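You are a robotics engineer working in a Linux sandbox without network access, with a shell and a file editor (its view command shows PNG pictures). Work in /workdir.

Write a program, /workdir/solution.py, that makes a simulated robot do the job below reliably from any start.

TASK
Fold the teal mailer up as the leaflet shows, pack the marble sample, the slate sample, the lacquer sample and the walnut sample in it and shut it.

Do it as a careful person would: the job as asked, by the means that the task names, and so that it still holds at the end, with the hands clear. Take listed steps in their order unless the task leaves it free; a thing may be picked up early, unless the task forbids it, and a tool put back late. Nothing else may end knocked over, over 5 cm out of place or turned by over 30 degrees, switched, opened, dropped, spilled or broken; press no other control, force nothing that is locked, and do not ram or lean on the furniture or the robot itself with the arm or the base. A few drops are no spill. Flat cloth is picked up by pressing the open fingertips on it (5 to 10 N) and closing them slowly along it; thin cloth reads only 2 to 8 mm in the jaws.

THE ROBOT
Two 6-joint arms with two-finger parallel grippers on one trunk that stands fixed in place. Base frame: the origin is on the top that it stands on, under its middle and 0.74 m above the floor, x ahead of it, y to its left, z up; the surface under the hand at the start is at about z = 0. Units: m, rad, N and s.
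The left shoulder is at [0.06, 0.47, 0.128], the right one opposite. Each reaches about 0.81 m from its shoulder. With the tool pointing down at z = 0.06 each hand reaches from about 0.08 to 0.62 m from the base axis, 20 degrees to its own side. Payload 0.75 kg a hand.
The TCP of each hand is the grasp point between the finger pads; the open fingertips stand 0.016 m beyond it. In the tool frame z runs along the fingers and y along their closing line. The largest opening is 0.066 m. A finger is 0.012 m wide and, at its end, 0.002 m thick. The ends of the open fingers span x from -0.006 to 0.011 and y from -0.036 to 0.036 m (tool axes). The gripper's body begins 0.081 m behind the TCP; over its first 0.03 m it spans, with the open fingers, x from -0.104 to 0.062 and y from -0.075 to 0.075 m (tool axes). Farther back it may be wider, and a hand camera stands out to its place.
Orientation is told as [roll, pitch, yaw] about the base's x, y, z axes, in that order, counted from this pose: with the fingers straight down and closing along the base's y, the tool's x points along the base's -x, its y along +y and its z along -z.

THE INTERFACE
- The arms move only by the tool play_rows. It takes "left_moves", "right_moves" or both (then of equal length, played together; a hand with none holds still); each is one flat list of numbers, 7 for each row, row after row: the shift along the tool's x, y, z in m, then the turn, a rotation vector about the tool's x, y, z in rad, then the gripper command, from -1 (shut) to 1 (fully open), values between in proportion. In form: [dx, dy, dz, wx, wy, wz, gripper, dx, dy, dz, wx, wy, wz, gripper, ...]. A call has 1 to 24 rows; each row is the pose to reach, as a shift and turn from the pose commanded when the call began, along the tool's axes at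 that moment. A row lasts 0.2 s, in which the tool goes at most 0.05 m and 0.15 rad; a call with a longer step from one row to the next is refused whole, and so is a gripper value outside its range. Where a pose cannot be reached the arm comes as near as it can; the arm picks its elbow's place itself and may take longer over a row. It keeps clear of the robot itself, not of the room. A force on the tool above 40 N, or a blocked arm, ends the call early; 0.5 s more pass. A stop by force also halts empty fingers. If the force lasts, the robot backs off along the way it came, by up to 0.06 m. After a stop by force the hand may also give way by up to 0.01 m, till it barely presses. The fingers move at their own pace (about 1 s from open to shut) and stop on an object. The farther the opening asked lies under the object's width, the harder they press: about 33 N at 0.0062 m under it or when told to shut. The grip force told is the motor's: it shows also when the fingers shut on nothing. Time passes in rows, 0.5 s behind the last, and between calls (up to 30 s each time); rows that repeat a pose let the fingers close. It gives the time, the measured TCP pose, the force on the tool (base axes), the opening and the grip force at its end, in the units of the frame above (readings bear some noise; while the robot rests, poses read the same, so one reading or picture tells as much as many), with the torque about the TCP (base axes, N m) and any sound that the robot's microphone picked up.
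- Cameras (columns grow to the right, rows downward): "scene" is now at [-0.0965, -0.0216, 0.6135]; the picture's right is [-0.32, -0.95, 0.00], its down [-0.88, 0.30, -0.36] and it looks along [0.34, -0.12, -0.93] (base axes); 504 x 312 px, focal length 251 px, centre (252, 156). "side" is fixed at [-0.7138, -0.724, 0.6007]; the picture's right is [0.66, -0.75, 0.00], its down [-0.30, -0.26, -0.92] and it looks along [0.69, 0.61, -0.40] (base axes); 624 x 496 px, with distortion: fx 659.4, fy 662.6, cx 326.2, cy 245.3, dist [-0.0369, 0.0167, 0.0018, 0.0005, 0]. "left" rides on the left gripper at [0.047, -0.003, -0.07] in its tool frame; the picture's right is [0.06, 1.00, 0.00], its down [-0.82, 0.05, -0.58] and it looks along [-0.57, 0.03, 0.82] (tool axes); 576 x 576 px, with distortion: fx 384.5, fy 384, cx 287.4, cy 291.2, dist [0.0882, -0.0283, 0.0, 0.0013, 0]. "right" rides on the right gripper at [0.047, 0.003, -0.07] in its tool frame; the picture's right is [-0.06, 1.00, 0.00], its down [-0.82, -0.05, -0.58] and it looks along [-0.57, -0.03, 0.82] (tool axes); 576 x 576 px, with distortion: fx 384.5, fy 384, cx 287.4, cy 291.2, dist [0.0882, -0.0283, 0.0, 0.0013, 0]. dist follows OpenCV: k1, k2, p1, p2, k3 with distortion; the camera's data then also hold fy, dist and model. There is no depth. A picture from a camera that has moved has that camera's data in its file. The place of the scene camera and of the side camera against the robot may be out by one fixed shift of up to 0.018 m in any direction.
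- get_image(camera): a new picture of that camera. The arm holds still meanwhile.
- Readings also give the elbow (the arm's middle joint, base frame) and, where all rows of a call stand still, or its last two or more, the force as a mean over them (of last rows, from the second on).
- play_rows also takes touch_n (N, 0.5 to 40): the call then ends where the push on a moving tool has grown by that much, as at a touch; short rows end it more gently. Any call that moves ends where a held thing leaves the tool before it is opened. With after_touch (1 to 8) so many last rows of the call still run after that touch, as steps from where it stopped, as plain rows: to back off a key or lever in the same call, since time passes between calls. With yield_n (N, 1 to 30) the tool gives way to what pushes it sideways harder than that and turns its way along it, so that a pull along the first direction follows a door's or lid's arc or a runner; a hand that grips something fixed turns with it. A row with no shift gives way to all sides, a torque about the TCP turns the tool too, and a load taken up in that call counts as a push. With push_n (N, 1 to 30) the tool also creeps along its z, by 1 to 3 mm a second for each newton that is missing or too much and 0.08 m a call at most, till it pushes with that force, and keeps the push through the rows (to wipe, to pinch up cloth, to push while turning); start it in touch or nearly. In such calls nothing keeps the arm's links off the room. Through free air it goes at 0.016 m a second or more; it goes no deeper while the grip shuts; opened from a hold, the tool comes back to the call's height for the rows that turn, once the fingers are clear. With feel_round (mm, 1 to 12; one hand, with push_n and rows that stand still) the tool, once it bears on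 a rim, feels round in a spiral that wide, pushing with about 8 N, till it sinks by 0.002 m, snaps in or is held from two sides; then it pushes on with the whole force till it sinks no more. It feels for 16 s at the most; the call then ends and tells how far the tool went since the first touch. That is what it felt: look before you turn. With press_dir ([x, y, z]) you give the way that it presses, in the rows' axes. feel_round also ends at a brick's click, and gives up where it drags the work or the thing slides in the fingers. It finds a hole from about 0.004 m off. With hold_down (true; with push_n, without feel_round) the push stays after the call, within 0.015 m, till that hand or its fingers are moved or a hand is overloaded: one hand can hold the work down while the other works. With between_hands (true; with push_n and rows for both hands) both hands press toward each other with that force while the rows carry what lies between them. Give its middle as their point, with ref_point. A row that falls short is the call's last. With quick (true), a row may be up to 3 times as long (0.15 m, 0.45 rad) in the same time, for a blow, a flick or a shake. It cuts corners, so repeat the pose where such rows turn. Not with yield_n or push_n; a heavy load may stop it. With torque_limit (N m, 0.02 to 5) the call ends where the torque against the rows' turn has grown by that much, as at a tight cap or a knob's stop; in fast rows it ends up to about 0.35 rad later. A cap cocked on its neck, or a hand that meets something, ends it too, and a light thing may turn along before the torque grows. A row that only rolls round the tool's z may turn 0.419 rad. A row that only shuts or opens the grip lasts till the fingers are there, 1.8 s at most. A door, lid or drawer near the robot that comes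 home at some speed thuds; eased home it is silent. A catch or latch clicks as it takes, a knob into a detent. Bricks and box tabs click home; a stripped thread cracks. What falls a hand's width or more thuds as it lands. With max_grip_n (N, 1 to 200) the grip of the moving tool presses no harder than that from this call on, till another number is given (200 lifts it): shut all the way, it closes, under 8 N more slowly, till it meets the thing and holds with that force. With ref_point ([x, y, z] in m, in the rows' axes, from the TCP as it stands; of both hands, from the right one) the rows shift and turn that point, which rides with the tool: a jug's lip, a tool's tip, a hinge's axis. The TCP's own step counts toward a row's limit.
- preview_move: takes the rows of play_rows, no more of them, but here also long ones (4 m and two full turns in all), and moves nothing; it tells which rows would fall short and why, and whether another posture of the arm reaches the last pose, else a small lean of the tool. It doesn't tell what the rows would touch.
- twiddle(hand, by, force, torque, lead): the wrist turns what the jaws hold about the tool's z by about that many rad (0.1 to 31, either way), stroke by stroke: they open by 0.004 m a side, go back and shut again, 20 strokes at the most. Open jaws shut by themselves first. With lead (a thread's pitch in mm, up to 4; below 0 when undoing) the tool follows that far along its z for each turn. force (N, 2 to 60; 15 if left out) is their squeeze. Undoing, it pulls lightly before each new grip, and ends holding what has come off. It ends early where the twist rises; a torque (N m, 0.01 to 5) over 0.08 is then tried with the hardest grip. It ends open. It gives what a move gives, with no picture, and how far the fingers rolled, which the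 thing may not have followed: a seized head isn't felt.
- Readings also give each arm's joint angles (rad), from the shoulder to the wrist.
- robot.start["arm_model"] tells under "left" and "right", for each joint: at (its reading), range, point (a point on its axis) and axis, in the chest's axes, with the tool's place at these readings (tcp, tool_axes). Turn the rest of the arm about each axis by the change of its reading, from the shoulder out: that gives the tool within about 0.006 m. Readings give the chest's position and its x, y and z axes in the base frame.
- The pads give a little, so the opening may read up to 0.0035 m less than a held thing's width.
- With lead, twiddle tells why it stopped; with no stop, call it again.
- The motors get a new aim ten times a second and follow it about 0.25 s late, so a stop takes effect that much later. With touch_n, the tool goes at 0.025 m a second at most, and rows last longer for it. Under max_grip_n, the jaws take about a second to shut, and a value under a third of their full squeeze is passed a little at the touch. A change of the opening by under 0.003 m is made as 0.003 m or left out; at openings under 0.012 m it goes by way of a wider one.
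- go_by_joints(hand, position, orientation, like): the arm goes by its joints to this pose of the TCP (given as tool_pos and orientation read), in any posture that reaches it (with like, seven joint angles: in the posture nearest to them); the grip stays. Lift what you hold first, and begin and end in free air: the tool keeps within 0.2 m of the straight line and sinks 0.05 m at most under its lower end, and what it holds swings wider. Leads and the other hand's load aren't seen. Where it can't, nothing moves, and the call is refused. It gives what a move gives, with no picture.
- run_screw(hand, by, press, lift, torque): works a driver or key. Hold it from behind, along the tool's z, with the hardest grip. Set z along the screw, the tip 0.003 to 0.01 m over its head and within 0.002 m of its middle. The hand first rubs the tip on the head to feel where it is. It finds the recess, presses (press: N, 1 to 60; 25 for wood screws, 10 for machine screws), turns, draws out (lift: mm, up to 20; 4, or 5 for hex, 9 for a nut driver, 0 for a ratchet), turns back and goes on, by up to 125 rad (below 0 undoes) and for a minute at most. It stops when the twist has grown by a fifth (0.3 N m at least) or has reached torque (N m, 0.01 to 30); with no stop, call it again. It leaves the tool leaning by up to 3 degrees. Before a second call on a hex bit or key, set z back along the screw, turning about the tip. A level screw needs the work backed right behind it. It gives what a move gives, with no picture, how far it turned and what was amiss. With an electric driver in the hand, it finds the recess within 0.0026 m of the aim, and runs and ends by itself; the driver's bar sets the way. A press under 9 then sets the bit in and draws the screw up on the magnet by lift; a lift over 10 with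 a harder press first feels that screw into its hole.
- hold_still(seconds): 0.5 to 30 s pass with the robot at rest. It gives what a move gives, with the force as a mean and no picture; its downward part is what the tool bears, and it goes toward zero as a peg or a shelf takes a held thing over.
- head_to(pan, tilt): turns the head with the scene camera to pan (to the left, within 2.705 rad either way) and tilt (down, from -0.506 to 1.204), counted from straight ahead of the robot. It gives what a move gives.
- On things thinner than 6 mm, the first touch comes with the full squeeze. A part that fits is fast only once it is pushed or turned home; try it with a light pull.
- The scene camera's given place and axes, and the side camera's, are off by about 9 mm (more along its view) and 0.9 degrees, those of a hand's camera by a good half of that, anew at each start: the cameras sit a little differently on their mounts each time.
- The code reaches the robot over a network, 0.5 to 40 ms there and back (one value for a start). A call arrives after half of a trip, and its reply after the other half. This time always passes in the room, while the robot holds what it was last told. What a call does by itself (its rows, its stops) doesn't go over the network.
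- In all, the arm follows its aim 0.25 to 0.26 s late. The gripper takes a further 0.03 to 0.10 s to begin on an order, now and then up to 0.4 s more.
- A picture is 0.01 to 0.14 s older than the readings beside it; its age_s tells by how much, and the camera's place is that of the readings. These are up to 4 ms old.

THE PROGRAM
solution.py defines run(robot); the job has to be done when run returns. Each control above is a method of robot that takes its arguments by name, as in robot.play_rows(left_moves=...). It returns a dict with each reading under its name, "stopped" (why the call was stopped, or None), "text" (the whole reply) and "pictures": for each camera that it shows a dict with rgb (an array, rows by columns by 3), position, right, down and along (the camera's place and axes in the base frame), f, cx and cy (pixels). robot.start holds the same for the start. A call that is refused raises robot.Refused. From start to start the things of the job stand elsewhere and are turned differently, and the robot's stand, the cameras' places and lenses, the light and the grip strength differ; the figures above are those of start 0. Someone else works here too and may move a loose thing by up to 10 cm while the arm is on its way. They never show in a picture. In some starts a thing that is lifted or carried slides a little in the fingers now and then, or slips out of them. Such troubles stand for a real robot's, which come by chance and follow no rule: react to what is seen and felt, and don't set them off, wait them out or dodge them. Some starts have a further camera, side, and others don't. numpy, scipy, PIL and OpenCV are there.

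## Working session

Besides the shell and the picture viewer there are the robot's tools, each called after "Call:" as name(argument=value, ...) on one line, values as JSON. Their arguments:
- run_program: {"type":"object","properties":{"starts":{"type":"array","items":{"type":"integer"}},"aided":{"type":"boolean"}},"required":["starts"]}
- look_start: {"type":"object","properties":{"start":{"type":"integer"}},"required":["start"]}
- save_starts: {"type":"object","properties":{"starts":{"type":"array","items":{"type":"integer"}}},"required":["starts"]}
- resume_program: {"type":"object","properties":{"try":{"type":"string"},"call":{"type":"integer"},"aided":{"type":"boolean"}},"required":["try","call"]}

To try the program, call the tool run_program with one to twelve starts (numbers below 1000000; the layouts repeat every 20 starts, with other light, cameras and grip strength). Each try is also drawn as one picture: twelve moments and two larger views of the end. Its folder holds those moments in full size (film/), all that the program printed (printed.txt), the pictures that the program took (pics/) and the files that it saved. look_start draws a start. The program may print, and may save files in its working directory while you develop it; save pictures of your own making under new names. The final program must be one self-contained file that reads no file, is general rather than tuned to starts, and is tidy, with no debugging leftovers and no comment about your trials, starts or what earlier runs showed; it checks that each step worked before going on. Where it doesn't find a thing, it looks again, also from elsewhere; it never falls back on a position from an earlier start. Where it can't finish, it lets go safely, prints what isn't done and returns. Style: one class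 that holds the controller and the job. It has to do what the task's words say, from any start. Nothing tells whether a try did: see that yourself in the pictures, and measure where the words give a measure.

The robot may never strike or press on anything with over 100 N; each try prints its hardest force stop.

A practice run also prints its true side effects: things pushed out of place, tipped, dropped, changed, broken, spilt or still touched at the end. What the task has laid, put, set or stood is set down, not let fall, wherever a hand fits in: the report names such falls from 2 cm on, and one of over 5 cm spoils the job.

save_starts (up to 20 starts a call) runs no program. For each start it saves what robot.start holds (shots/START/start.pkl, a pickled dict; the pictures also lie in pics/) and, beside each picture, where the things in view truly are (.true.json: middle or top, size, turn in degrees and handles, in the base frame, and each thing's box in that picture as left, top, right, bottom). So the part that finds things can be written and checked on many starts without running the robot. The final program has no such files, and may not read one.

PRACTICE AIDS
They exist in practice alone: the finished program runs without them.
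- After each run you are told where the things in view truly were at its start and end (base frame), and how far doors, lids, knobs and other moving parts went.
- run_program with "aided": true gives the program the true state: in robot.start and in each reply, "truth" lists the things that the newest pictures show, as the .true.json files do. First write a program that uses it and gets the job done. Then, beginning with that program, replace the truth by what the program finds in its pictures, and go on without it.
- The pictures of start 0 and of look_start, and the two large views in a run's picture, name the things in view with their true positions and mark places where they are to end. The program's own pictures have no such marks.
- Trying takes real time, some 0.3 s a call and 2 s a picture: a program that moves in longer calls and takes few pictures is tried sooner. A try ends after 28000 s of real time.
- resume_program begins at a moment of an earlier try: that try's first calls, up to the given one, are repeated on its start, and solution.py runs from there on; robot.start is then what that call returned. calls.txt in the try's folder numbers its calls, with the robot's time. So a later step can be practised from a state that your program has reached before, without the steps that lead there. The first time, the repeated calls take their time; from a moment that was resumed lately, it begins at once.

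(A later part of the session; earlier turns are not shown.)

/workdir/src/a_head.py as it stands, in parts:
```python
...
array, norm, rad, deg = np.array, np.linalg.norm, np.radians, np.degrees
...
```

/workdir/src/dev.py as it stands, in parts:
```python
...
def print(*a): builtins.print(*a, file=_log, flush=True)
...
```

```bash
cd /workdir/src; cat e_a_samples.py e_lid.py e_run.py dev.py
```

```text
    # ------------------------------------------------------------------ samples

    def stands_out(self, view, poses, margin):
        """For a block at each pose (x, y, yaw): how plain it is, how sharp its outline is, and its relative tone."""
        camera = self.camera_pose(view, self.state)
        middle, way = poses[:, :1] + 1j * poses[:, 1:2], np.exp(1j * poses[:, 2:])

        def tones(spots, height):
            flat = middle + spots * way
            points = np.dstack([flat.real, flat.imag, .005 + height + 0 * flat.real])
            return sample(view.tones, project(view, camera, points)[0])

        far = (((complex(*camera[:2, 3]) - middle) / way - BLOCK_RIM) / BLOCK_SIDES).real < 0
        inside = np.hstack([tones(.55 * BLOCK_RIM, BLOCK[2]), tones(BLOCK_RIM - margin * BLOCK_SIDES, BLOCK[2] * far)])
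        outside = tones(BLOCK_RIM + margin * BLOCK_SIDES, BLOCK[2] * far)
        tone = np.median(inside[:, :16], axis=1, keepdims=True)
        contrast = np.median(outside, axis=1, keepdims=True) - tone
        telling = contrast / (inside.var(1, keepdims=True) + outside.var(1, keepdims=True) + .004)

        def unlike(points):
            return (dot(points - tone, telling) / (dot(contrast, telling) + .2)).clip(0, 1).mean(1)

        plain = (contrast[:, 0, :2].max(1) / .3).clip(0, 1)
        on_wood = ((outside[..., 1] > .3).mean(1) / .6).clip(0, 1)
        within, beyond = (tones(BLOCK_RIM + step * margin * BLOCK_SIDES, BLOCK[2] * far) for step in (-.4, .4))
        sharp = (norm(beyond - within, axis=2) / .25).clip(0, 1).mean(1)
        return (unlike(outside) - unlike(inside)) * plain * on_wood * (tone[:, 0, 2] > -.2), sharp, -contrast[:, 0]

    def blocks(self, camera, middle, reach, least=.62):
        """The sample-sized blocks that a camera shows within some reach of a place, the plainest first."""
        view, found = self.snap(camera), []
        red, green, blue = np.moveaxis(np.log(view.rgb + 20), 2, 0)
        view.tones = np.dstack([green, 2 * (red - blue), 2 * (red - green)])
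        steps = np.arange(-reach, reach + .001, .006)
        poses = np.stack(np.meshgrid(middle[0] + steps, middle[1] + steps, rad([0, 30, 60])), -1).reshape(-1, 3)
        rough = np.concatenate([self.stands_out(view, part, .009)[0] for part in np.array_split(poses, 9)])
        while len(found) < 8 and rough.max() > .3:
            best = poses[[rough.argmax()]] + np.outer(rad([0, 45, 90, 135]), Z)
            rough[norm(poses[:, :2] - best[0, :2], axis=1) < .035] = 0
            for share in (1, .5, .3, .1):
                tried = np.resize(best, (900, 3)) + self.chance.uniform(-1, 1, (900, 3)) * (.012, .012, .4) * share
                best = tried[np.argsort(-sum(self.stands_out(view, tried, .003)[:2]))[:15]]
            (x, y, yaw), ((score,), _, (tone,)) = best[0], self.stands_out(view, best[:1], .007)
            found.append(SimpleNamespace(middle=array([x, y, 0]), yaw=deg(yaw), score=score, tone=tone))
        self.sighted(view, found)  # dev
        return sorted((block for block in found if block.score > least), key=lambda block: -block.score)

    def find_samples(self):
        """The samples that are still to be packed, by name; the hand looks too if the head does not see them all."""
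        names, found = [name for name in SAMPLES if name not in self.packed], []
        for spot in (None, (.1, -.25, 0), (.3, -.15, 0), (.12, -.05, 0)):
            if spot and len(found) < len(names):
                self.travel('right', self.viewpoint(array(spot), .3, (0, 20, -90)), JAW)
            if len(found) < len(names):
                for block in self.blocks('right', spot, .15) if spot else self.blocks('scene', (.18, -.1), .33):
                    known = [one.middle for one in found] + (self.mirages if block.score < .75 else [])
                    if all(norm(block.middle - other) > .03 for other in known):
                        found.append(block)
        misfit = [[norm(block.tone - SAMPLES[name]) ** 2 - 3 * block.score for block in found] for name in names]
        return {names[row]: found[column] for row, column in zip(*linear_sum_assignment(misfit))}

    def choose_grasp(self, block, others):
        """The quarter turn and tilt at which the right hand has most room round a sample; a new try gets another."""
        room = self.clearance('right', -1)

        def holding(quarter, tilt):
            return attitude(block.middle + .004 * Z, tilt, block.yaw + 90 * quarter, 90)

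        def merit(grasp):
            (q, miss), (quarter, tilt) = self.posture('right', holding(*grasp)), grasp
            tips = at(holding(*grasp), TIP + np.outer((1, -1), Y) * JAW / 2)
            crowding = max([0] + [.036 - norm(tips - other.middle, axis=1).min() for other in others])
            habit = .012 * (quarter % 2) + abs(tilt - 5) / 5000 + .006 * self.grasps.count(grasp)
            return min(room(q, JAW), .03) - miss - 2 * crowding - habit

        grasps = sorted(product(range(4), (0, 12, -12, 22, 32)), key=merit, reverse=True)
        self.grasps.append(next((one for one in grasps[:12] if self.may_reach('right', holding(*one))), grasps[0]))
        return self.grasps[-1]

    def pick(self, block, others):
        """Take a sample by two opposite sides; tells the hand's tilt against it."""
        quarter, tilt = self.choose_grasp(block, others)
        heading = block.yaw + 90 * quarter
        if block.score < .75:
            self.mirages.append(block.middle)

        def grasp():
            turned = (block.yaw + 90 * quarter - heading + 45) % 90 - 45
            return attitude(block.middle + (.003 + abs(tilt) / 10000) * Z, tilt, heading + turned, 90)

        self.travel('right', grasp() @ shift(-.09 * Z), JAW)
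        for behind in (.09, .04):
            self.reach('right', grasp() @ shift(-behind * Z))
            seen = self.blocks('right', block.middle, .033, .4)
            self.require(seen, 'the sample is not where it was seen')
            block = max(seen, key=lambda one: one.score - 10 * norm(one.middle - block.middle))
        self.reach('right', grasp() @ shift(-.03 * Z))
        self.go('right', grasp(), step=.008, learn=False)
        height = self.where('right')[2, 3] - grasp()[2, 3]
        self.require(height < .011, 'the fingers have come down on something')
        self.go('right', shift((max(height, 0) + .002) * Z) @ grasp(), learn=False)
        self.jaws('right', 0)
        self.dwelt('right', 'took q%d t%d h%.1f' % (quarter, tilt, height * 1000))  # dev
        self.require(.034 < self.width('right') < .053, 'the sample is not in the jaws')
        self.carrying = True
        self.draw_back('right', .075, step=.02)
        return tilt

    def put(self, tilt, back, left):
        """Set the sample down in a corner of the mailer; by the lid the hand has to lean."""
        width, lean, above = self.width('right'), 24 * back, mm(-20 * back, 0, 90)
        half = (BLOCK[0] + BLOCK[1] - width) / 2
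        point = array([.055 - half if back else half - .043, .035 if left else -.036, .008 + .004 * left])
        point[2] += half * np.sin(rad(abs(lean - tilt)))
        goal = self.approach('right', lambda: turn(X, rad(9 * left), point) @ attitude(point, lean, 0, 90), 0, above)
        self.reach('right', shift(.7 * self.box[:3, :3] @ above) @ goal)
        self.go('right', goal, step=.012, learn=False)
        self.dwelt('right', 'put')  # dev
        self.carrying = False
        self.jaws('right', width + .009)
        self.move_by('right', above, step=.02)

    def contents(self):
        """Park the right hand and tell which spots over the mailer's floor show something else than teal."""
        self.park('right')
        view = self.snap('scene')
        self.absorb([view], .003)
        pixels = project(view, self.camera_pose(view, self.state), at(self.box, FLOOR_SPOTS))[0]
        return tealness(sample(view.rgb, pixels)) < .2

    def make_room(self):
        self.hold_for('left', place(.24, .07, 0))
        self.let_go('right')
        self.park('left')
        for name in ('front wall', 'back wall'):
            self.lock(name, 90)
        self.filled = self.contents()

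    def pack(self, name):
        def arrived():
            filled = self.contents()
            self.counted(filled)  # dev
            if filled.sum() > self.filled.sum() + .4 * BLOCK[0] * BLOCK[1] / .004 ** 2:
                self.filled, self.grasps = filled, []
                self.packed.append(name)
            return name in self.packed

        if self.fetching == name and arrived():
            return
        self.fetching, lying = name, self.find_samples()
        self.require(name in lying, f'the {name} sample is not to be seen')
        tilt = self.pick(lying.pop(name), lying.values())
        corners = [(back, left) for back in (True, False) for left in (True, False)]

        def taken(corner):
            middle = mm(33 if corner[0] else -20, 35 if corner[1] else -35, 0)
            return self.filled[(abs(FLOOR_SPOTS - middle) < .02)[:, :2].all(1)].mean().round(1).clip(.2)

        self.put(tilt, *min(corners, key=taken))
        self.require(arrived(), f'the {name} sample is not in the mailer')

    # ------------------------------------------------------------------ lid

    def grip_lid(self, h):
        """Take the upright lid from above, so that it stands still while a wing is folded."""
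        def top():
            u = at(self.panel('lid'), mm(238, 0, 1.5))[0]
            return attitude(array([u, 0 if h == 'left' else -.012, .185]), 10 if h == 'left' else 25, -90 * SIDE[h], 90)

        self.reach(h, self.approach(h, top, .05, behind=.09))
        self.jaws(h, 0)
        self.lean_on(h, 9)
        self.holds[h] = 'lid'
        self.look()

    def fold_wing(self, h):
        name, other = f'{h} lid wing', OTHER[h]
        if self.angle[name] >= 74:
            return
        self.park(h)
        self.grip_lid(other)
        for top in (145, 152):
            if self.angle[name] < 74:
                self.sweep(h, name, top)
        self.let_go(other, .04, .09)
        self.holds[other] = None
        self.require(self.angle[name] > 65, f'the {name} does not stay in')

    def steady(self):
        if self.holds['right'] != 'pressing':
            self.park('left')
            self.press_on('right', (-38, -94, 65), (35, 90, 90), 10)

    def crease_tuck(self):
        """Fold the tuck flap over, only so far that it keeps the spring that holds the lid shut."""
        def grip(angle):
            along = -array([np.cos(rad(35)), np.sin(rad(35)), 0])
            return self.panel('tuck flap', angle) @ tool(mm(270, 20, 1.5), along, -Z)

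        def row(angle, rest):
            force = CREASE * PANELS['tuck flap'].length * rad(np.clip(angle - rest, 0, .42 * angle + 5)) / .12
            return self.box @ grip(angle), 0, self.box[:3, 0] * force

        if self.angle['tuck flap'] > 45:
            return
        self.steady()
        self.reach('left', self.approach('left', lambda: grip(self.angle['tuck flap']), .05, behind=.06))
        self.jaws('left', 0)
        first = self.angle['tuck flap']
        self.play(left=[row(angle, first) for angle in np.linspace(first, 95, 17)])
        self.wait(8)
        self.dwelt('left', 'tuck')  # dev
        self.play(left=[row(angle, 55) for angle in np.linspace(95, 55, 8)])
        self.let_go('left', .03, .06)
        self.expect('tuck flap', 55, 8)
        self.look('left')
        self.require(self.angle['tuck flap'] > 40, 'the tuck flap does not stay bent')

    @staticmethod
    def astride(point, tilt, finger):
        """The left hand over the lid's edge, one finger before it and one behind, in the mailer frame."""
        closing = array([np.cos(rad(tilt)), 0, np.sin(rad(tilt))])
        return tool(point, np.cross(Y, closing) * np.cos(rad(12)) - Y * np.sin(rad(12)), closing, TIP + finger * Y)

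    def forking(self, lid, tuck, tilt, reach, forward, down):
        """Row for one finger on the tuck flap and one on the lid: the opening sets the angle between the two."""
        frames = unfold(np.eye(4), {'back wall': 90, 'lid': lid, 'tuck flap': tuck})
        point, normal = at(frames['tuck flap'], mm(244.1 + reach, 10, 0)), frames['lid'][:3, 2]
        opening = (at(frames['lid'], mm(200, 0, 0)) - point) @ normal / (slant(tilt + 90, 0) @ normal)
        return self.box @ self.astride(point, tilt, -opening / 2), opening, self.box[:3, :3] @ (forward, 0, -down)

    def shut_lid(self):
        def resting():
            lid = self.angle['lid'] + self.angle['back wall'] - 90
            return lid, self.angle['tuck flap'], *ramp(lid, LID_CLOSING)[1:3], 0, 0

        if self.angle['lid'] > 84:
            return
        self.steady()
        opening = self.forking(*resting())[1] + .008
        goal = self.approach('left', lambda: inverse(self.box) @ self.forking(*resting())[0], opening, .05 * Z)
        self.reach('left', shift(.012 * Z) @ goal)
        start = np.clip(resting()[0], 0, 45)
        bent = start, *ramp(start, LID_CLOSING)
        knots = [resting(), (start, 90, *bent[2:]), bent] + [knot for knot in LID_CLOSING if knot[0] > start]
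        for a, b in zip(knots, knots[1:]):
            self.play(left=[self.forking(*knot) for knot in np.linspace(a, b, 7)[1:]])
            self.dwelt('left', '%.0f %.0f' % b[:2])  # dev
            if b[0] == 46:
                self.draw_back('right', .08)
                self.holds['right'] = None
        self.press_lid()

    def press_lid(self):
        """With the tuck flap inside, take the finger off it and push the lid down with the other one."""
        def lid(angle):
            return unfold(np.eye(4), {'back wall': 90, 'lid': angle})['lid']

        first, _, tilt = LID_CLOSING[-1][:3]
        arm, rows = self.arm['left'], []
        spot = at(inverse(self.box @ lid(first)) @ arm.goal, TIP + Y * arm.opening / 2)
        for angle in np.linspace(first, 92, 14):
            lean, opening = ramp(angle, [(first, tilt, arm.opening), (76, 0, JAW)])
            rows.append((self.box @ self.astride(at(lid(angle), spot), lean, opening / 2), opening, -5 * Z))
        self.play(left=rows)
        self.lean_on('left', 12)
        self.wait(8)
        self.dwelt('left', 'down')  # dev
        self.move_by('left', .08 * Z, step=.008)
        for name, angle, spread in (('lid', 75, 18), ('tuck flap', 85, 12)):
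            self.expect(name, angle, spread)
        # Seen from low at the side, a lid that has sprung up shows against the table.
        self.travel('left', self.viewpoint(at(self.box, mm(0, 0, 65)), .3, (35, -90, -90)), JAW)
        self.look('left')
        self.require(self.angle['lid'] > 84, 'the lid does not stay shut')

    # ------------------------------------------------------------------ the job

    def withdraw(self):
        """Set down or let go of whatever the hands have, and draw them back from it."""
        for h in HANDS:
            self.resync(h)
        if self.carrying:
            self.carrying = False
            here = self.where('right')
            self.go('right', shift((.012 - at(here, TIP)[2]) * Z) @ here, step=.01, learn=False)
        for h in sorted(HANDS, key=lambda hand: self.holds[hand] is not None):
            self.holds[h] = None
            if at(self.where(h), TIP)[2] < .19 or norm(gap(self.where(h), self.box)[:2]) < .15:
                self.let_go(h, min(JAW, self.width(h) + .02), .06)

    def regroup(self, hinges):
        """After a mishap, get clear and see afresh how the flaps that were worked on stand."""
        self.withdraw()
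        for name in set(hinges) - self.locked:
            self.expect(name, (self.angle[name] + 45) / 2, 30)
        self.look(*HANDS, drift=.008)
        for h in HANDS:
            self.park(h)
            self.anchor(h)
        self.look()

    def attempt(self, words, step, arguments=(), hinges=()):
        for count in range(4):
            try:
                if count:
                    self.regroup(hinges)
                step(*arguments)
                return True
            except Exception as trouble:
                print(f'Trying to {words}: {trouble}.')
                self.troubled(trouble)  # dev
        return False

    def finish(self):
        self.withdraw()
        for h in HANDS:
            self.park(h)

    def steps(self):
        """What is to be done: its words, the method, its arguments, and the hinges that it moves."""
        yield 'find the mailer', self.find_mailer
        for h in HANDS:
            yield f'calibrate the {h} arm', self.calibrate, [h]
        yield 'raise the back wall', self.raise_back_wall, [], ['back wall', 'right back ear']
        yield 'raise the front wall', self.raise_front_wall, [], ['front wall']
        for h in ('right', 'left'):
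            yield f'fold in the {h} ears', self.fold_ears, [h], [f'{h} back ear', f'{h} front ear']
            yield f'fold the {h} wall', self.fold_side, [h], [f'{h} outer wall', f'{h} wall top', f'{h} inner wall']
        yield 'bring the mailer to the samples', self.make_room
        for name in SAMPLES:
            yield f'pack the {name} sample', self.pack, [name]
        for h in HANDS:
            yield f'fold in the {h} lid wing', self.fold_wing, [h], [f'{h} lid wing']
        yield 'crease the tuck flap', self.crease_tuck, [], ['tuck flap']
        yield 'shut the lid', self.shut_lid, [], ['lid', 'tuck flap']

    def do_job(self):
        waiting = list(self.steps())
        while waiting and self.attempt(*waiting[0]):
            waiting.pop(0)
        self.attempt('take the hands away', self.finish)
        undone = '; '.join(step[0] for step in waiting)
        print(f'Not done: {undone}.' if undone else 'The mailer is packed and shut.')


import builtins, pickle, os, sys, time, traceback
np.set_printoptions(precision=1, suppress=True, linewidth=200)
_log = open('log.txt', 'w'); _looks = open('looks.pkl', 'wb')
def print(*a): builtins.print(*a, file=_log, flush=True)
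def short(n): return ''.join(w[:2] if w in ('wall', 'wing') else w[0] for w in n.split())
def true_box(T, ang):
    m = T['teal mailer']; F = unfold(np.eye(4), ang); P = [((0, 0), m['centre'])]
    for n, p in PANELS.items():
        t = T.get('teal mailer ' + n)
        if t and 'ear' not in n and 'wing' not in n and (p.parent == 'floor' or p.parent in ang and abs(ang[p.parent]) < 1 and abs(ang.get(PANELS[p.parent].parent, 0)) < 1 and abs(ang.get('back wall', 9)) < 1): P.append((at(F[n], p.hinge)[:2], t['pivot']))
    a = array([complex(*p[0]) for p in P]); b = array([complex(*p[1][:2]) for p in P])
    r = ((b - b.mean()) * np.conj(a - a.mean())).sum() + .001 * np.exp(1j * rad(m['yaw'] + 90)); r /= abs(r); o = b.mean() - r * a.mean()
    return place(o.real, o.imag, deg(np.angle(r)))
EXTRA = dict(locked=set(), fetching=None, filled=None, mirages=[], grasps=[])
class Dev(MailerPacker):
    VERBOSE = False
    def __init__(s, robot, resume=None):
        s.n = 0; s.T = {}; s.shots = []; s.fresh = {}; s.shown = {}
        if resume: s.__dict__.update(EXTRA); s.__dict__.update(pickle.load(open('/workdir/runs/%s/state_%s.pkl' % resume, 'rb'))); s.robot = robot; [setattr(a, 'effort', 1.) for a in s.arm.values() if not hasattr(a, 'effort')]
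        else: MailerPacker.__init__(s, robot)
    def troubled(s, e):
        if type(e) is not RuntimeError: print('CRASH', traceback.format_exc())
    def note(s, reply, aims=None):
        s.n += 1; MailerPacker.note(s, reply, aims)
        if 'out of reach' in reply['text']: print('  RAW', reply['text'][reply['text'].index('out of reach'):][:400].replace('\n', ' / '))
        for l in reply['text'].split('\n'):
            if re.search('^heard|stopped|short by', l): print('  !!', s.n, s.who(), l.replace('; the commanded pose is now the measured one', '').replace('out of reach, approached as far as the arm can', 'short')[:150])
    def picture(s, c):
        reply = s.robot.get_image(camera=c); s.n += 1; p = reply['pictures'][c]
        s.fresh.update({t['name']: t for t in reply.get('truth', [])})
        s.shots.append((s.n, c, {k: v for k, v in p.items() if k != 'rgb'}, {k: v for k, v in s.last.items() if k not in ('pictures', 'truth', 'text', 'arm_model')}))
        return p
    def may_reach(s, h, goal): s.n += 1; return MailerPacker.may_reach(s, h, goal)
    def who(s):
        f = sys._getframe(1); names = []
        while f:
            n = f.f_code.co_name
            if n not in ('who', 'note', 'send', 'play', 'look', 'absorb', 'fitted', 'go', 'dwelt', 'routed', 'run', 'attempt', 'do_job', 'go_on', '<lambda>', 'travel') and f.f_globals is globals(): names.append(n)
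            f = f.f_back
        return '<'.join(names[:2])
    def routed(s, h, least, first, last):
        if least[0] > .5 or s.VERBOSE: print('  route', s.who(), h, 'cost %.1f ends %.0f %.0f' % (least[0], first * 1000, last * 1000))
    def hand(s, h):
        T = s.where(h); e = gap(s.arm[h].goal, T)
        return '%s tip %s err %s F %.0f w %.1f' % (h[0], at(inverse(s.box), at(T, TIP)) * 1000, s.box[:3, :3].T @ e[:3] * 1000, norm(s.last[h + '_wrist_force']), s.width(h) * 1000)
    def truth(s):
        T, s.fresh = s.fresh, {}; s.T.update(T)
        ang = {n[12:]: t['now'] for n, t in T.items() if 'now' in t and n.startswith('teal mailer')}
        return T, ang, true_box(T, ang) if 'teal mailer' in T else None
    def dwelt(s, h, tag):
        if not s.VERBOSE: return print('  at', s.n, tag, s.hand(h))
        for c in ('scene', h): s.picture(c)
        s.shots = []; T, ang, B = s.truth(); ch = {short(n): a for n, a in ang.items() if abs(a - s.shown.get(n, 0)) > 2}; s.shown.update(ang)
        print('  at', s.n, tag, s.hand(h), ch, 'box', B is not None and gap(s.box, B)[[0, 1, 5]] * (1000, 1000, 57.3))
    def absorb(s, views, drift):
        prior = dict(state=s.state.copy(), doubt=s.doubt.copy(), angle=dict(s.angle), box=s.box, seen={h: s.arm[h].seen_at for h in HANDS}, drift=drift); t0 = time.process_time()
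        MailerPacker.absorb(s, views, drift)
        T, ang, B = s.truth()
        pickle.dump(dict(prior=prior, shots=s.shots[-len(views):], truth=(ang, B), who=s.who(), post=s.state.copy(), n=s.n), _looks); _looks.flush(); s.shots = []
        e = gap(B, s.box)[[0, 1, 5]] * (1000, 1000, 57.3) if B is not None else '?'
        ch = ' '.join('%s %.0f(%+.0f)' % (short(n), a, s.angle[n] - a) for n, a in ang.items() if abs(a - s.shown.get(n, 0)) > 3 or abs(s.angle[n] - a) > 5)
        s.shown.update({n: a for n, a in ang.items() if abs(a - s.shown.get(n, 0)) > 3}); tilt = T.get('teal mailer', {}).get('tilt')
        print('L', s.n, s.who(), (s.state[PLACE] * (1000, 1000, 57.3)).round().astype(int), 'e', e, ' '.join('%s%.0f' % (c[0], 100 * a) for c, a in s.agreement.items()), ch, 'TILT %s' % tilt if tilt else '')
    def fitted(s, views, best): pass
    def sighted(s, view, found):
        T, s.fresh = s.fresh, {}; s.T.update(T); s.shots = []; out = ''
        S = {n: t for n, t in s.T.items() if n.endswith('sample')}
        for b in sorted(found, key=lambda b: -b.score)[:5]:
            n = min(S, key=lambda n: norm(b.middle[:2] - S[n]['centre'][:2])) if S else None; e = (b.middle[:2] - S[n]['centre'][:2]) * 1000 if S else array([99, 99])
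            out += ' %s%.0f (%.0f %.0f y%.0f)' % (n[0], b.score * 100, *e, (b.yaw - S[n]['yaw'] + 90) % 180 - 90) if norm(e) < 30 else ' ?%.0f' % (b.score * 100)
        print('B', s.n, view.camera, out)
    def counted(s, filled):
        print('  filled %.2f' % (filled.sum() / 125), ' '.join('%s%s t%s' % (n[0], (at(inverse(s.box), t['centre']) * 1000).round(), t['tilt']) for n, t in s.T.items() if n.endswith('sample') and norm(at(inverse(s.box), t['centre'])) < .11))
    def bear(s, h, goal, force):
        z = MailerPacker.bear(s, h, goal, force); print('  bear', s.who(), 'z %.1f' % (z * 1000), s.hand(h)); return z
    def mark(s, name):
        s.wait(.5)
        d = {k: v for k, v in s.__dict__.items() if k not in ('robot', 'steps', 'finish')}; d['last'] = {k: v for k, v in s.last.items() if k != 'pictures'}
        pickle.dump(d, open('state_%s.pkl' % name, 'wb')); print('MARK', name, 'call', s.n, 't', s.last['time_s'])
    def attempt(s, words, step, *rest):
        ok = MailerPacker.attempt(s, words, step, *rest); s.mark(re.sub(r'\W+', '_', words)); return ok
    def go_on(s, first='', last=None):
        steps = list(s.steps()); i = [first in w[0] for w in steps].index(True); j = [last in w[0] for w in steps].index(True) + 1 if last else 99
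        s.steps = lambda: steps[i:j]
        if last: s.finish = lambda: 0
        try: s.do_job()
        except Exception: print('CRASH', traceback.format_exc())
```

```bash
cd /workdir; cat /tmp/knots.py; python3 /tmp/knots.py r 081; python3 /tmp/knots.py l 081; cat lg.sh
```

```text
import sys,glob,re
for run in sys.argv[2:]:
  for d in sorted(glob.glob('/workdir/runs/%s_start*'%run)):
    out=''; h=sys.argv[1]
    for l in open(d+'/log.txt'):
        m=re.match(r'  at \d+ \((\d+), (\d+), (\d+)\) (.) tip \[(.*?)\] err \[(.*?)\] F (\d+)',l)
        if m and m[4]==h and int(m[3])<=35:
            e=[float(x) for x in m[6].split()]; out+=' %+3.0f%+3.0f F%-2s|'%(e[1]*(1 if h=='r' else -1),e[2],m[7])
        if 'roll<roll_side stopped' in l and '(%s'%h in l: out+='!'
        m=re.match(r'L \d+ roll_side.*? e \[(.*?)\] s\d+(.*)',l)
        if m and out and not out.endswith('\n'): print(d[14:].replace('_start','_').ljust(8),out,re.sub(r'\([-+]\d+\)','',m[2]).strip()[:50]); out=''
081_111    -0 -3 F4 |  -2 -2 F7 |  -3 -2 F18|  -2 -3 F19|  -4 -2 F29|  -0 +1 F24|  -1 -7 F17| rowa 89 rwat 98 rfe 89 riwa 44 rbe 90
081_112    +0 -3 F4 |  +0 -2 F6 |  -1 -1 F15|  -0 -1 F20|  -1 -1 F23|  -2 +4 F39|!  +2 +1 F9 | rwat 83 rfe 91 rowa 87 riwa 47
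081_113    +0 +0 F2 |  +0 +2 F8 |  +0 +1 F12|  +1 +0 F15|  +0 -6 F15|  +2 -7 F16|  +1 -6 F17| rowa 89 rfe 90 rwat 98 riwa 44 rbe 89 bwa 86
081_116    -0 -3 F4 |  +0 -0 F6 |  +0 -0 F11|  +1 -1 F17|  +1 -4 F15|  +2 -5 F18|  +1 -7 F17| rowa 89 rfe 89 rwat 98 riwa 46
081_120    -0 -2 F3 |  +0 -0 F6 |  -1 -1 F15|  -0 -3 F17|  -3 -2 F28|  -3 +3 F36|!  -4 +7 F35| rwat 85 rowa 91 rfe 109 riwa 24 rbe 107
081_121    -0 -1 F3 |  -0 +2 F7 |  +1 +2 F7 |  +0 +1 F17|  +1 -5 F16|  +3 -4 F18|  +3 -5 F16| rfe 89 rowa 86 rwat 73 riwa 66 rbe 89
081_121    -0 -6 F19|  +2 -9 F17|  +1 -7 F17| rowa 89 rfe 90 rwat 89 riwa 70 rbe 89
081_123    +1 -4 F4 |  +2 +1 F7 |  +1 +0 F12|  -0 -0 F16|  +1 -7 F11|  +2 -6 F16|  +2 -6 F16| rfe 89 rowa 89 rwat 98 riwa 42
081_125    +0 -7 F3 |  -0 -7 F6 |  -2 -7 F15|  -5 -6 F33|!  -6 -2 F32|  -6 +4 F37|!!  -6 +7 F31| rwat -2 rowa 91 rfe 128 rbe 119
081_128    +1 -4 F4 |  +0 -1 F6 |  -1 -2 F17|  -1 -2 F20|  -2 -1 F25|  -3 +3 F35|  +1 +2 F25| rowa 89 rfe 90 rwat 98 riwa 46
081_135    +2 -0 F3 |  -0 -1 F6 |  -2 -2 F19|  -2 -4 F18|  +1 -3 F17|  +1 +0 F22|  -0 -5 F21| rowa 89 rfe 90 rwat 98 riwa 44
081_137    +1 -3 F4 |  -0 -1 F7 |  +0 -1 F14|  +0 -2 F16|  -1 -2 F26|  -2 +3 F37|!  +2 +0 F9 | rwat 86 rowa 87 rfe 90 riwa 44
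081_138    +1 -2 F2 |  +0 -2 F6 |  -2 -2 F15|  -1 -2 F20|  -0 -2 F21|  +1 -3 F20|  +3 -7 F17| rowa 87 rfe 89 rwat 83 riwa 55 rbe 89
081_111    -0 -2 F4 |  +1 -3 F5 |  -2 -1 F11|  -5 +0 F24|  -3 -1 F26|!  -1 -1 F19|  +0 -1 F18| lowa 89 lwat 98 lfe 90 liwa 46 lbe 90
081_112    +1 -2 F5 |  -0 -1 F4 |  +1 -0 F6 |  -1 -0 F17|  +0 -5 F14|  +2 -4 F19|  +2 -7 F19| lfe 89 lowa 88 lwat 86 liwa 54 lbe 89
081_113    +2 +1 F3 |  +2 +1 F4 |  +1 +2 F5 |  +1 +0 F15|  +2 -5 F12|  +2 -4 F21|  +2 -7 F15| lfe 89 lowa 88 lwat 89 liwa 52
081_116    -0 -1 F4 |  +1 +0 F3 |  +2 +2 F3 |  +2 +3 F17|  +2 -1 F14|  +4 -2 F18|  +4 -4 F20| lowa 89 lwat 98 lfe 90 liwa 50 lbe 90
081_120    +2 -2 F5 |  +2 +0 F3 |  +2 +1 F5 |  +1 +0 F15|  +1 -6 F9 |  +3 -5 F15|  +2 -6 F17| lowa 88 lfe 89 lwat 87 liwa 55
081_121    +1 -1 F4 |  +1 -1 F5 |  -0 -0 F10|  -2 -0 F18|  +1 -5 F12|  +3 -6 F15|  +2 -7 F16| lfe 90 lowa 89 lwat 98 liwa 44 lbe 90
081_123    +1 +0 F4 |  +0 +0 F4 |  +2 +2 F3 |  +1 +2 F17|  +1 -3 F12|  +2 -1 F20|  +4 -2 F21| lowa 87 lwat 78 lfe 89 liwa 62 lbe 89
081_128    +2 +0 F2 |  +2 -0 F4 |  +1 +0 F5 |  -1 +1 F17|  +0 -4 F12|  +1 -3 F18|  +1 -5 F18| lowa 89 lfe 90 lwat 98 liwa 47
081_135    +2 +0 F3 |  +3 -1 F4 |  +1 -0 F5 |  -1 +0 F20|  +1 -2 F15|  +3 -3 F19|  +4 -4 F20| lfe 90 lowa 89 lwat 98 liwa 44 lbe 90
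081_137    +2 +0 F3 |  +2 -0 F4 |  +0 +0 F7 |  -1 +1 F16|  +0 -3 F14|  +2 -3 F20|  +3 -6 F16| lfe 90 lowa 89 lwat 98 liwa 44
081_138    +3 -1 F2 |  +2 -0 F4 |  +2 -0 F6 |  +0 +0 F17|  +1 -3 F14|  +2 -3 F20|  +4 -7 F17| lfe 90 lowa 89 lwat 98 liwa 42
#!/bin/sh
# lg.sh run start [from-mark]
sed -n "/${3:-.}/,\$p" /workdir/runs/$1_start${2:-0}/log.txt | sed -E "s/'//g; s/  +/ /g; s/\[ /[/g; s/ \]/]/g; s/\.( |\])/\1/g; s/<steps//; s/raise_//g" | cut -c1-170
```

```bash
cd /workdir; ./lg.sh 081 125 'MARK fold_in_the_right_ears' | head -70
```

```text
MARK fold_in_the_right_ears call 289 t 421.7
L 295 approach<pry [253 207 -1] e [-0.6 -0.5 -0.3] s72 r79 rfe 91(-8) 
 bear bear<pry z 1.0 r tip [-21.4 -218.8 26.7] err [0 -0.2 -0.1] F 12 w 64.2
 at 302 slid r tip [-19 -212.2 27] err [2.9 0.4 0.2] F 18 w 65.3
 at 303 slid r tip [-18.7 -211 26.9] err [3.2 -0.4 0.1] F 18 w 65.3
 at 304 slid r tip [-18.7 -210.8 26.9] err [3.2 -2.2 0.1] F 23 w 65.3
 at 305 slid r tip [-18.3 -209.7 27.3] err [3.6 -3.1 0.5] F 31 w 66.0
L 310 pry<start_side [254 211 0] e [-0.4 -1.2 -0.2] s72 r83 riwa 23(-3) rfe 91(-8) 
L 313 carry<hold_for [271 192 -1] e [0.5 0.7 -0.5] s77 rfe 91(-8) 
L 320 approach<straighten_back_wall [271 191 0] e [-0.4 0.4 -0.4] s74 r67 
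L 326 straighten_back_wall<start_side [271 192 0] e [-0.2 1.3 -0.3] s75 r82 bwa 89(+1) 
L 330 approach<start_side [271 192 0] e [-0.4 0.4 -0.5] s76 r79 
 at 336 (0, 6, 42) r tip [-15.7 -201 31.4] err [2.3 1.7 -1.6] F 4 w 0.0
 at 337 (20, 11, 50) r tip [-16.9 -170.8 68.4] err [1.2 0.8 -1.5] F 7 w 0.0
 at 338 (50, 12, 52) r tip [-20.2 -126.3 91.3] err [-2 0 -3.5] F 8 w 0.0
 at 339 (70, 12, 52) r tip [-20.7 -92.5 94.8] err [-2.4 0.2 -3.9] F 8 w 0.0
L 343 start_side<fold_side [272 194 0] e [0.1 -1.2 -0.5] s74 r92 riwa 37(-6) rowa 28(+0) rfe 91(-6) 
 at 352 (45, 2, 26) r tip [-22.6 -156 37] err [-3.1 0.4 -6.6] F 3 w 21.3
 at 353 (70, 4, 28) r tip [-21.6 -130.1 52.2] err [-1.5 -0.2 -6.8] F 6 w 24.2
 at 354 (90, 10, 30) r tip [-22.6 -106.9 56] err [-2.5 -2.3 -7] F 15 w 24.0
 at 355 (90, 45, 35) r tip [-19.8 -103.4 55.6] err [0.3 -4.6 -5.5] F 33 w 24.2
 !! 356 roll<roll_side stopped in row 6 (right hand): the force on the tool passed its limit at 40 N (the readings are from after the stop)
 at 357 (90, 70, 35) r tip [-17.9 -100.6 55.8] err [2.2 -6 -1.5] F 32 w 24.0
 at 358 (90, 90, 35) r tip [-15.5 -99.4 53.7] err [4.5 -6.1 4] F 37 w 29.3
 !! 359 roll<roll_side stopped in row 3 (right hand): the force on the tool passed its limit at 40 N (the readings are from after the stop)
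 !! 360 roll<roll_side stopped in row 3 (right hand): the force on the tool passed its limit at 40 N (the readings are from after the stop)
 at 361 (90, 90, 35) r tip [-6 -96.1 50] err [13.7 -5.7 6.8] F 31 w 37.4
L 363 roll_side<fold_side [283 211 6] e [1.2 0.4 -0.2] s76 rwat -2(+92) rowa 91(-7) rfe 128(-44) rbe 119(-35) 
 at 364 (90, 89, 37) r tip [-2.4 -102.7 58.7] err [14.5 -12.2 8.1] F 20 w 23.8
 at 365 (90, 88, 42) r tip [6.5 -101.3 64.7] err [18.9 -13.5 15.3] F 28 w 23.1
 at 366 (90, 88, 50) r tip [21.4 -97.9 67.5] err [31.3 -16.7 34.3] F 38 w 33.7
 at 367 (90, 90, 68) r tip [20.3 -94.2 68.1] err [29.2 -6.7 35.3] F 18 w 23.1
 !! 370 reach<pinch_side stopped in row 1 (right hand): the force on the tool passed its limit at 43 N (the readings are from after the stop)
Trying to fold the right wall: the right hand has run into something.
L 379 regroup [283 238 12] e [-2.8 2.7 -0.5] s12 l61 r62 rwat 28(+39) rfe 91(-6) rowa 84(+2) riwa 34(+6) fwa 87(-3) rbe 89(-3) lowa 5(-6) TILT 10
 route park<regroup left cost 1.0 ends 19 50
L 385 regroup [62 415 56] e [-219.3 741.6 46.5] s0 rwat 26(+42) rowa 71(+15) riwa 34(+6) rfe 90(-6) bwa 80(+13) TILT 30
 RAW out of reach, approached as far as the arm can: row 12 (row 12: the arm would meet the robots body; short by 0.014 m and 0.105 rad) / right_tool_pos: [0.3093, -0.441
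 !! 387 approach<grip_front_wall left hand short: row 12 (row 12: the arm would meet the robots body; short by 0.014 m and 0.105 rad)
Trying to fold the right wall: the left hand cannot get there.
L 393 regroup [62 415 56] e [-218.3 741.3 47.1] s0 l6 r50 rwat 26(+31) rowa 71(-5) riwa 34(+9) rfe 90(-6) bwa 80(+13) TILT 30
L 399 regroup [62 415 56] e [-219.1 741.2 47.7] s0 rwat 26(+31) rowa 72(-7) riwa 34(+9) rfe 90(-6) bwa 80(+13) TILT 31
 RAW out of reach, approached as far as the arm can: row 20 (row 20: the arm would meet the robots body; short by 0.009 m and 0.052 rad) / right_tool_pos: [0.3099, -0.437
 !! 401 approach<grip_front_wall left hand short: row 20 (row 20: the arm would meet the robots body; short by 0.009 m and 0.052 rad)
Trying to fold the right wall: the left hand cannot get there.
L 407 regroup [62 415 56] e [-219.2 740.5 48] s0 l6 r50 rwat 25(+26) rowa 72(-17) riwa 34(+10) rfe 90(-6) bwa 80(+13) TILT 31
L 414 regroup [62 415 56] e [-218.8 740.5 48.2] s0 rwat 25(+25) rowa 72(-17) riwa 34(+10) rfe 90(-6) bwa 79(+13) TILT 31
 RAW out of reach, approached as far as the arm can: row 13 (row 13: the arm would meet the robots body; short by 0.013 m and 0.105 rad) / right_tool_pos: [0.309, -0.4374
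 !! 416 approach<grip_front_wall left hand short: row 13 (row 13: the arm would meet the robots body; short by 0.013 m and 0.105 rad)
Trying to fold the right wall: the left hand cannot get there.
MARK fold_the_right_wall call 417 t 613.5
MARK take_the_hands_away call 424 t 628.1
Not done: fold the right wall; fold in the left ears; fold the left wall; bring the mailer to the samples; pack the marble sample; pack the slate sample; pack the lacquer
```

```bash
cd /workdir; ./lg.sh 081 138 'MARK pack_the_lacquer' | head -30; echo; for s in 111 113 112 116 120 137 138 121 128 135 123; do grep -h '^B [0-9]* right' runs/081_start$s/log.txt | awk '{printf "%s ", $4}'; echo; done
```

```text
MARK pack_the_lacquer_sample call 637 t 891.9
B 638 scene w92 (2 -2 y-2) ?60 ?59 ?53 ?50
B 642 right w86 (2 1 y0) ?31
B 645 right ?61 w0 (-6 0 y-68)
 at 650 took q0 t0 h2.9 r tip [-98.3 -312.4 9.5] err [-0.2 2.3 1.6] F 3 w 0.0
Trying to pack the walnut sample: the sample is not in the jaws.
L 656 regroup [238 70 2] e [3.3 -0.7 0.3] s84 l50 r50 
L 661 regroup [238 70 2] e [3 -0.8 -0.1] s84 
L 663 contents<arrived [238 70 2] e [3 -0.8 -0.1] s84 
 filled 3.23 m[29 37 11] t0 s[36 -35 11] t0 l[-25 34 11] t0
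B 664 scene w92 (4 -3 y-2) ?60 ?57 ?52 ?51
B 671 right w90 (3 0 y-0)
B 676 right w87 (2 -1 y-4)
 at 682 took q2 t0 h4.0 r tip [-1 -277.1 7.2] err [-0.1 0.2 -1.8] F 2 w 49.5
L 687 approach<put [238 69 2] e [3.2 -0.8 0.1] s78 r54 
 at 692 put r tip [-23.7 -39 4.3] err [-0.9 -2.9 -3.7] F 9 w 49.1
L 698 contents<arrived [238 67 2] e [3.8 -0.2 0.1] s82 
 filled 4.34 m[29 36 11] t0 s[36 -35 11] t0 l[-25 34 11] t0 w[-25 -38 11] t0
MARK pack_the_walnut_sample call 699 t 963.9
L 703 approach<grip_lid [236 67 2] e [2 -0.2 -0] s67 r36 
L 711 grip_lid<fold_wing [237 66 2] e [3.6 -0.8 -0.3] s83 
L 714 approach<sweep [237 65 2] e [3 -2 -0] s76 l53 
 at 729 left lid wing l tip [34.8 55.4 126.6] err [-0.2 -0.1 0] F 3 w 0.0
L 733 sweep<fold_wing [237 64 2] e [3.1 -3 0.5] s63 l74 llwi 82(-1) 
MARK fold_in_the_left_lid_wing call 737 t 1016.1
L 744 approach<grip_lid [238 66 2] e [3.7 -1.2 0.6] s81 l90 
L 751 grip_lid<fold_wing [237 66 2] e [3.1 -1 -0] s83 
L 755 approach<sweep [237 67 1] e [2.5 0.1 0.2] s75 r58 
 at 770 right lid wing r tip [33.6 -54.7 129.3] err [-0.9 0.4 2.1] F 4 w 0.0
L 774 sweep<fold_wing [237 68 1] e [2.7 -0.1 0.1] s77 r82 rlwi 83(-0) 

l91 m62 m71 l93 s84 s81 l91 l85 l78 w90 w73 w73 
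l81 m81 s84 s82 l97 l96 w87 w89 
m80 m81 s91 s93 l95 l90 w89 w90 
m88 m89 s88 s93 l76 l75 w90 w89 
m64 m51 s94 s96 l93 l94 w86 w87 
m67 m67 s97 s96 l92 l92 w89 w90 
m60 m69 s95 s92 l79 l76 w86 ?61 w90 w87 
m87 m77 s97 s88 l86 l92 w91 w90 
m65 m74 s95 s97 l95 l96 w87 w88 
m96 m96 s98 s97 l97 l97 w90 w88 
m67 m72 s86 s90 l95 l96 w86 w89 
```

```bash
cd /workdir; python3 - <<'E'
import re,glob,numpy as np
for run in ('081','070'):
  out=[]
  for d in sorted(glob.glob('runs/%s_start*'%run)):
    prev=None
    for l in open(d+'/log.txt'):
        m=re.match(r'B \d+ right\s+(\w)(\d+) \((-?\d+) (-?\d+)',l)
        if m:
            p=np.array([int(m[3]),int(m[4])])
            if prev is not None: out.append(round(float(np.linalg.norm(p-prev))))
            prev=p
        elif not l.startswith('B'): prev=None
  print(run,sorted(out))
E
```

```text
081 [0, 0, 0, 0, 0, 1, 1, 1, 1, 1, 1, 1, 1, 1, 1, 1, 1, 1, 1, 1, 1, 1, 1, 1, 1, 1, 1, 1, 1, 2, 2, 2, 2, 2, 2, 2, 2, 2, 2, 2, 2, 2, 2, 2, 2, 3, 7, 22]
070 [0, 0, 1, 1, 1, 1, 1, 1, 1, 1, 1, 1, 1, 1, 1, 1, 1, 1, 1, 1, 1, 1, 1, 1, 1, 1, 1, 2, 2, 2, 2, 2, 3, 3, 3, 3, 3, 3, 3, 4, 4, 4, 4, 4, 4, 10, 14]
```

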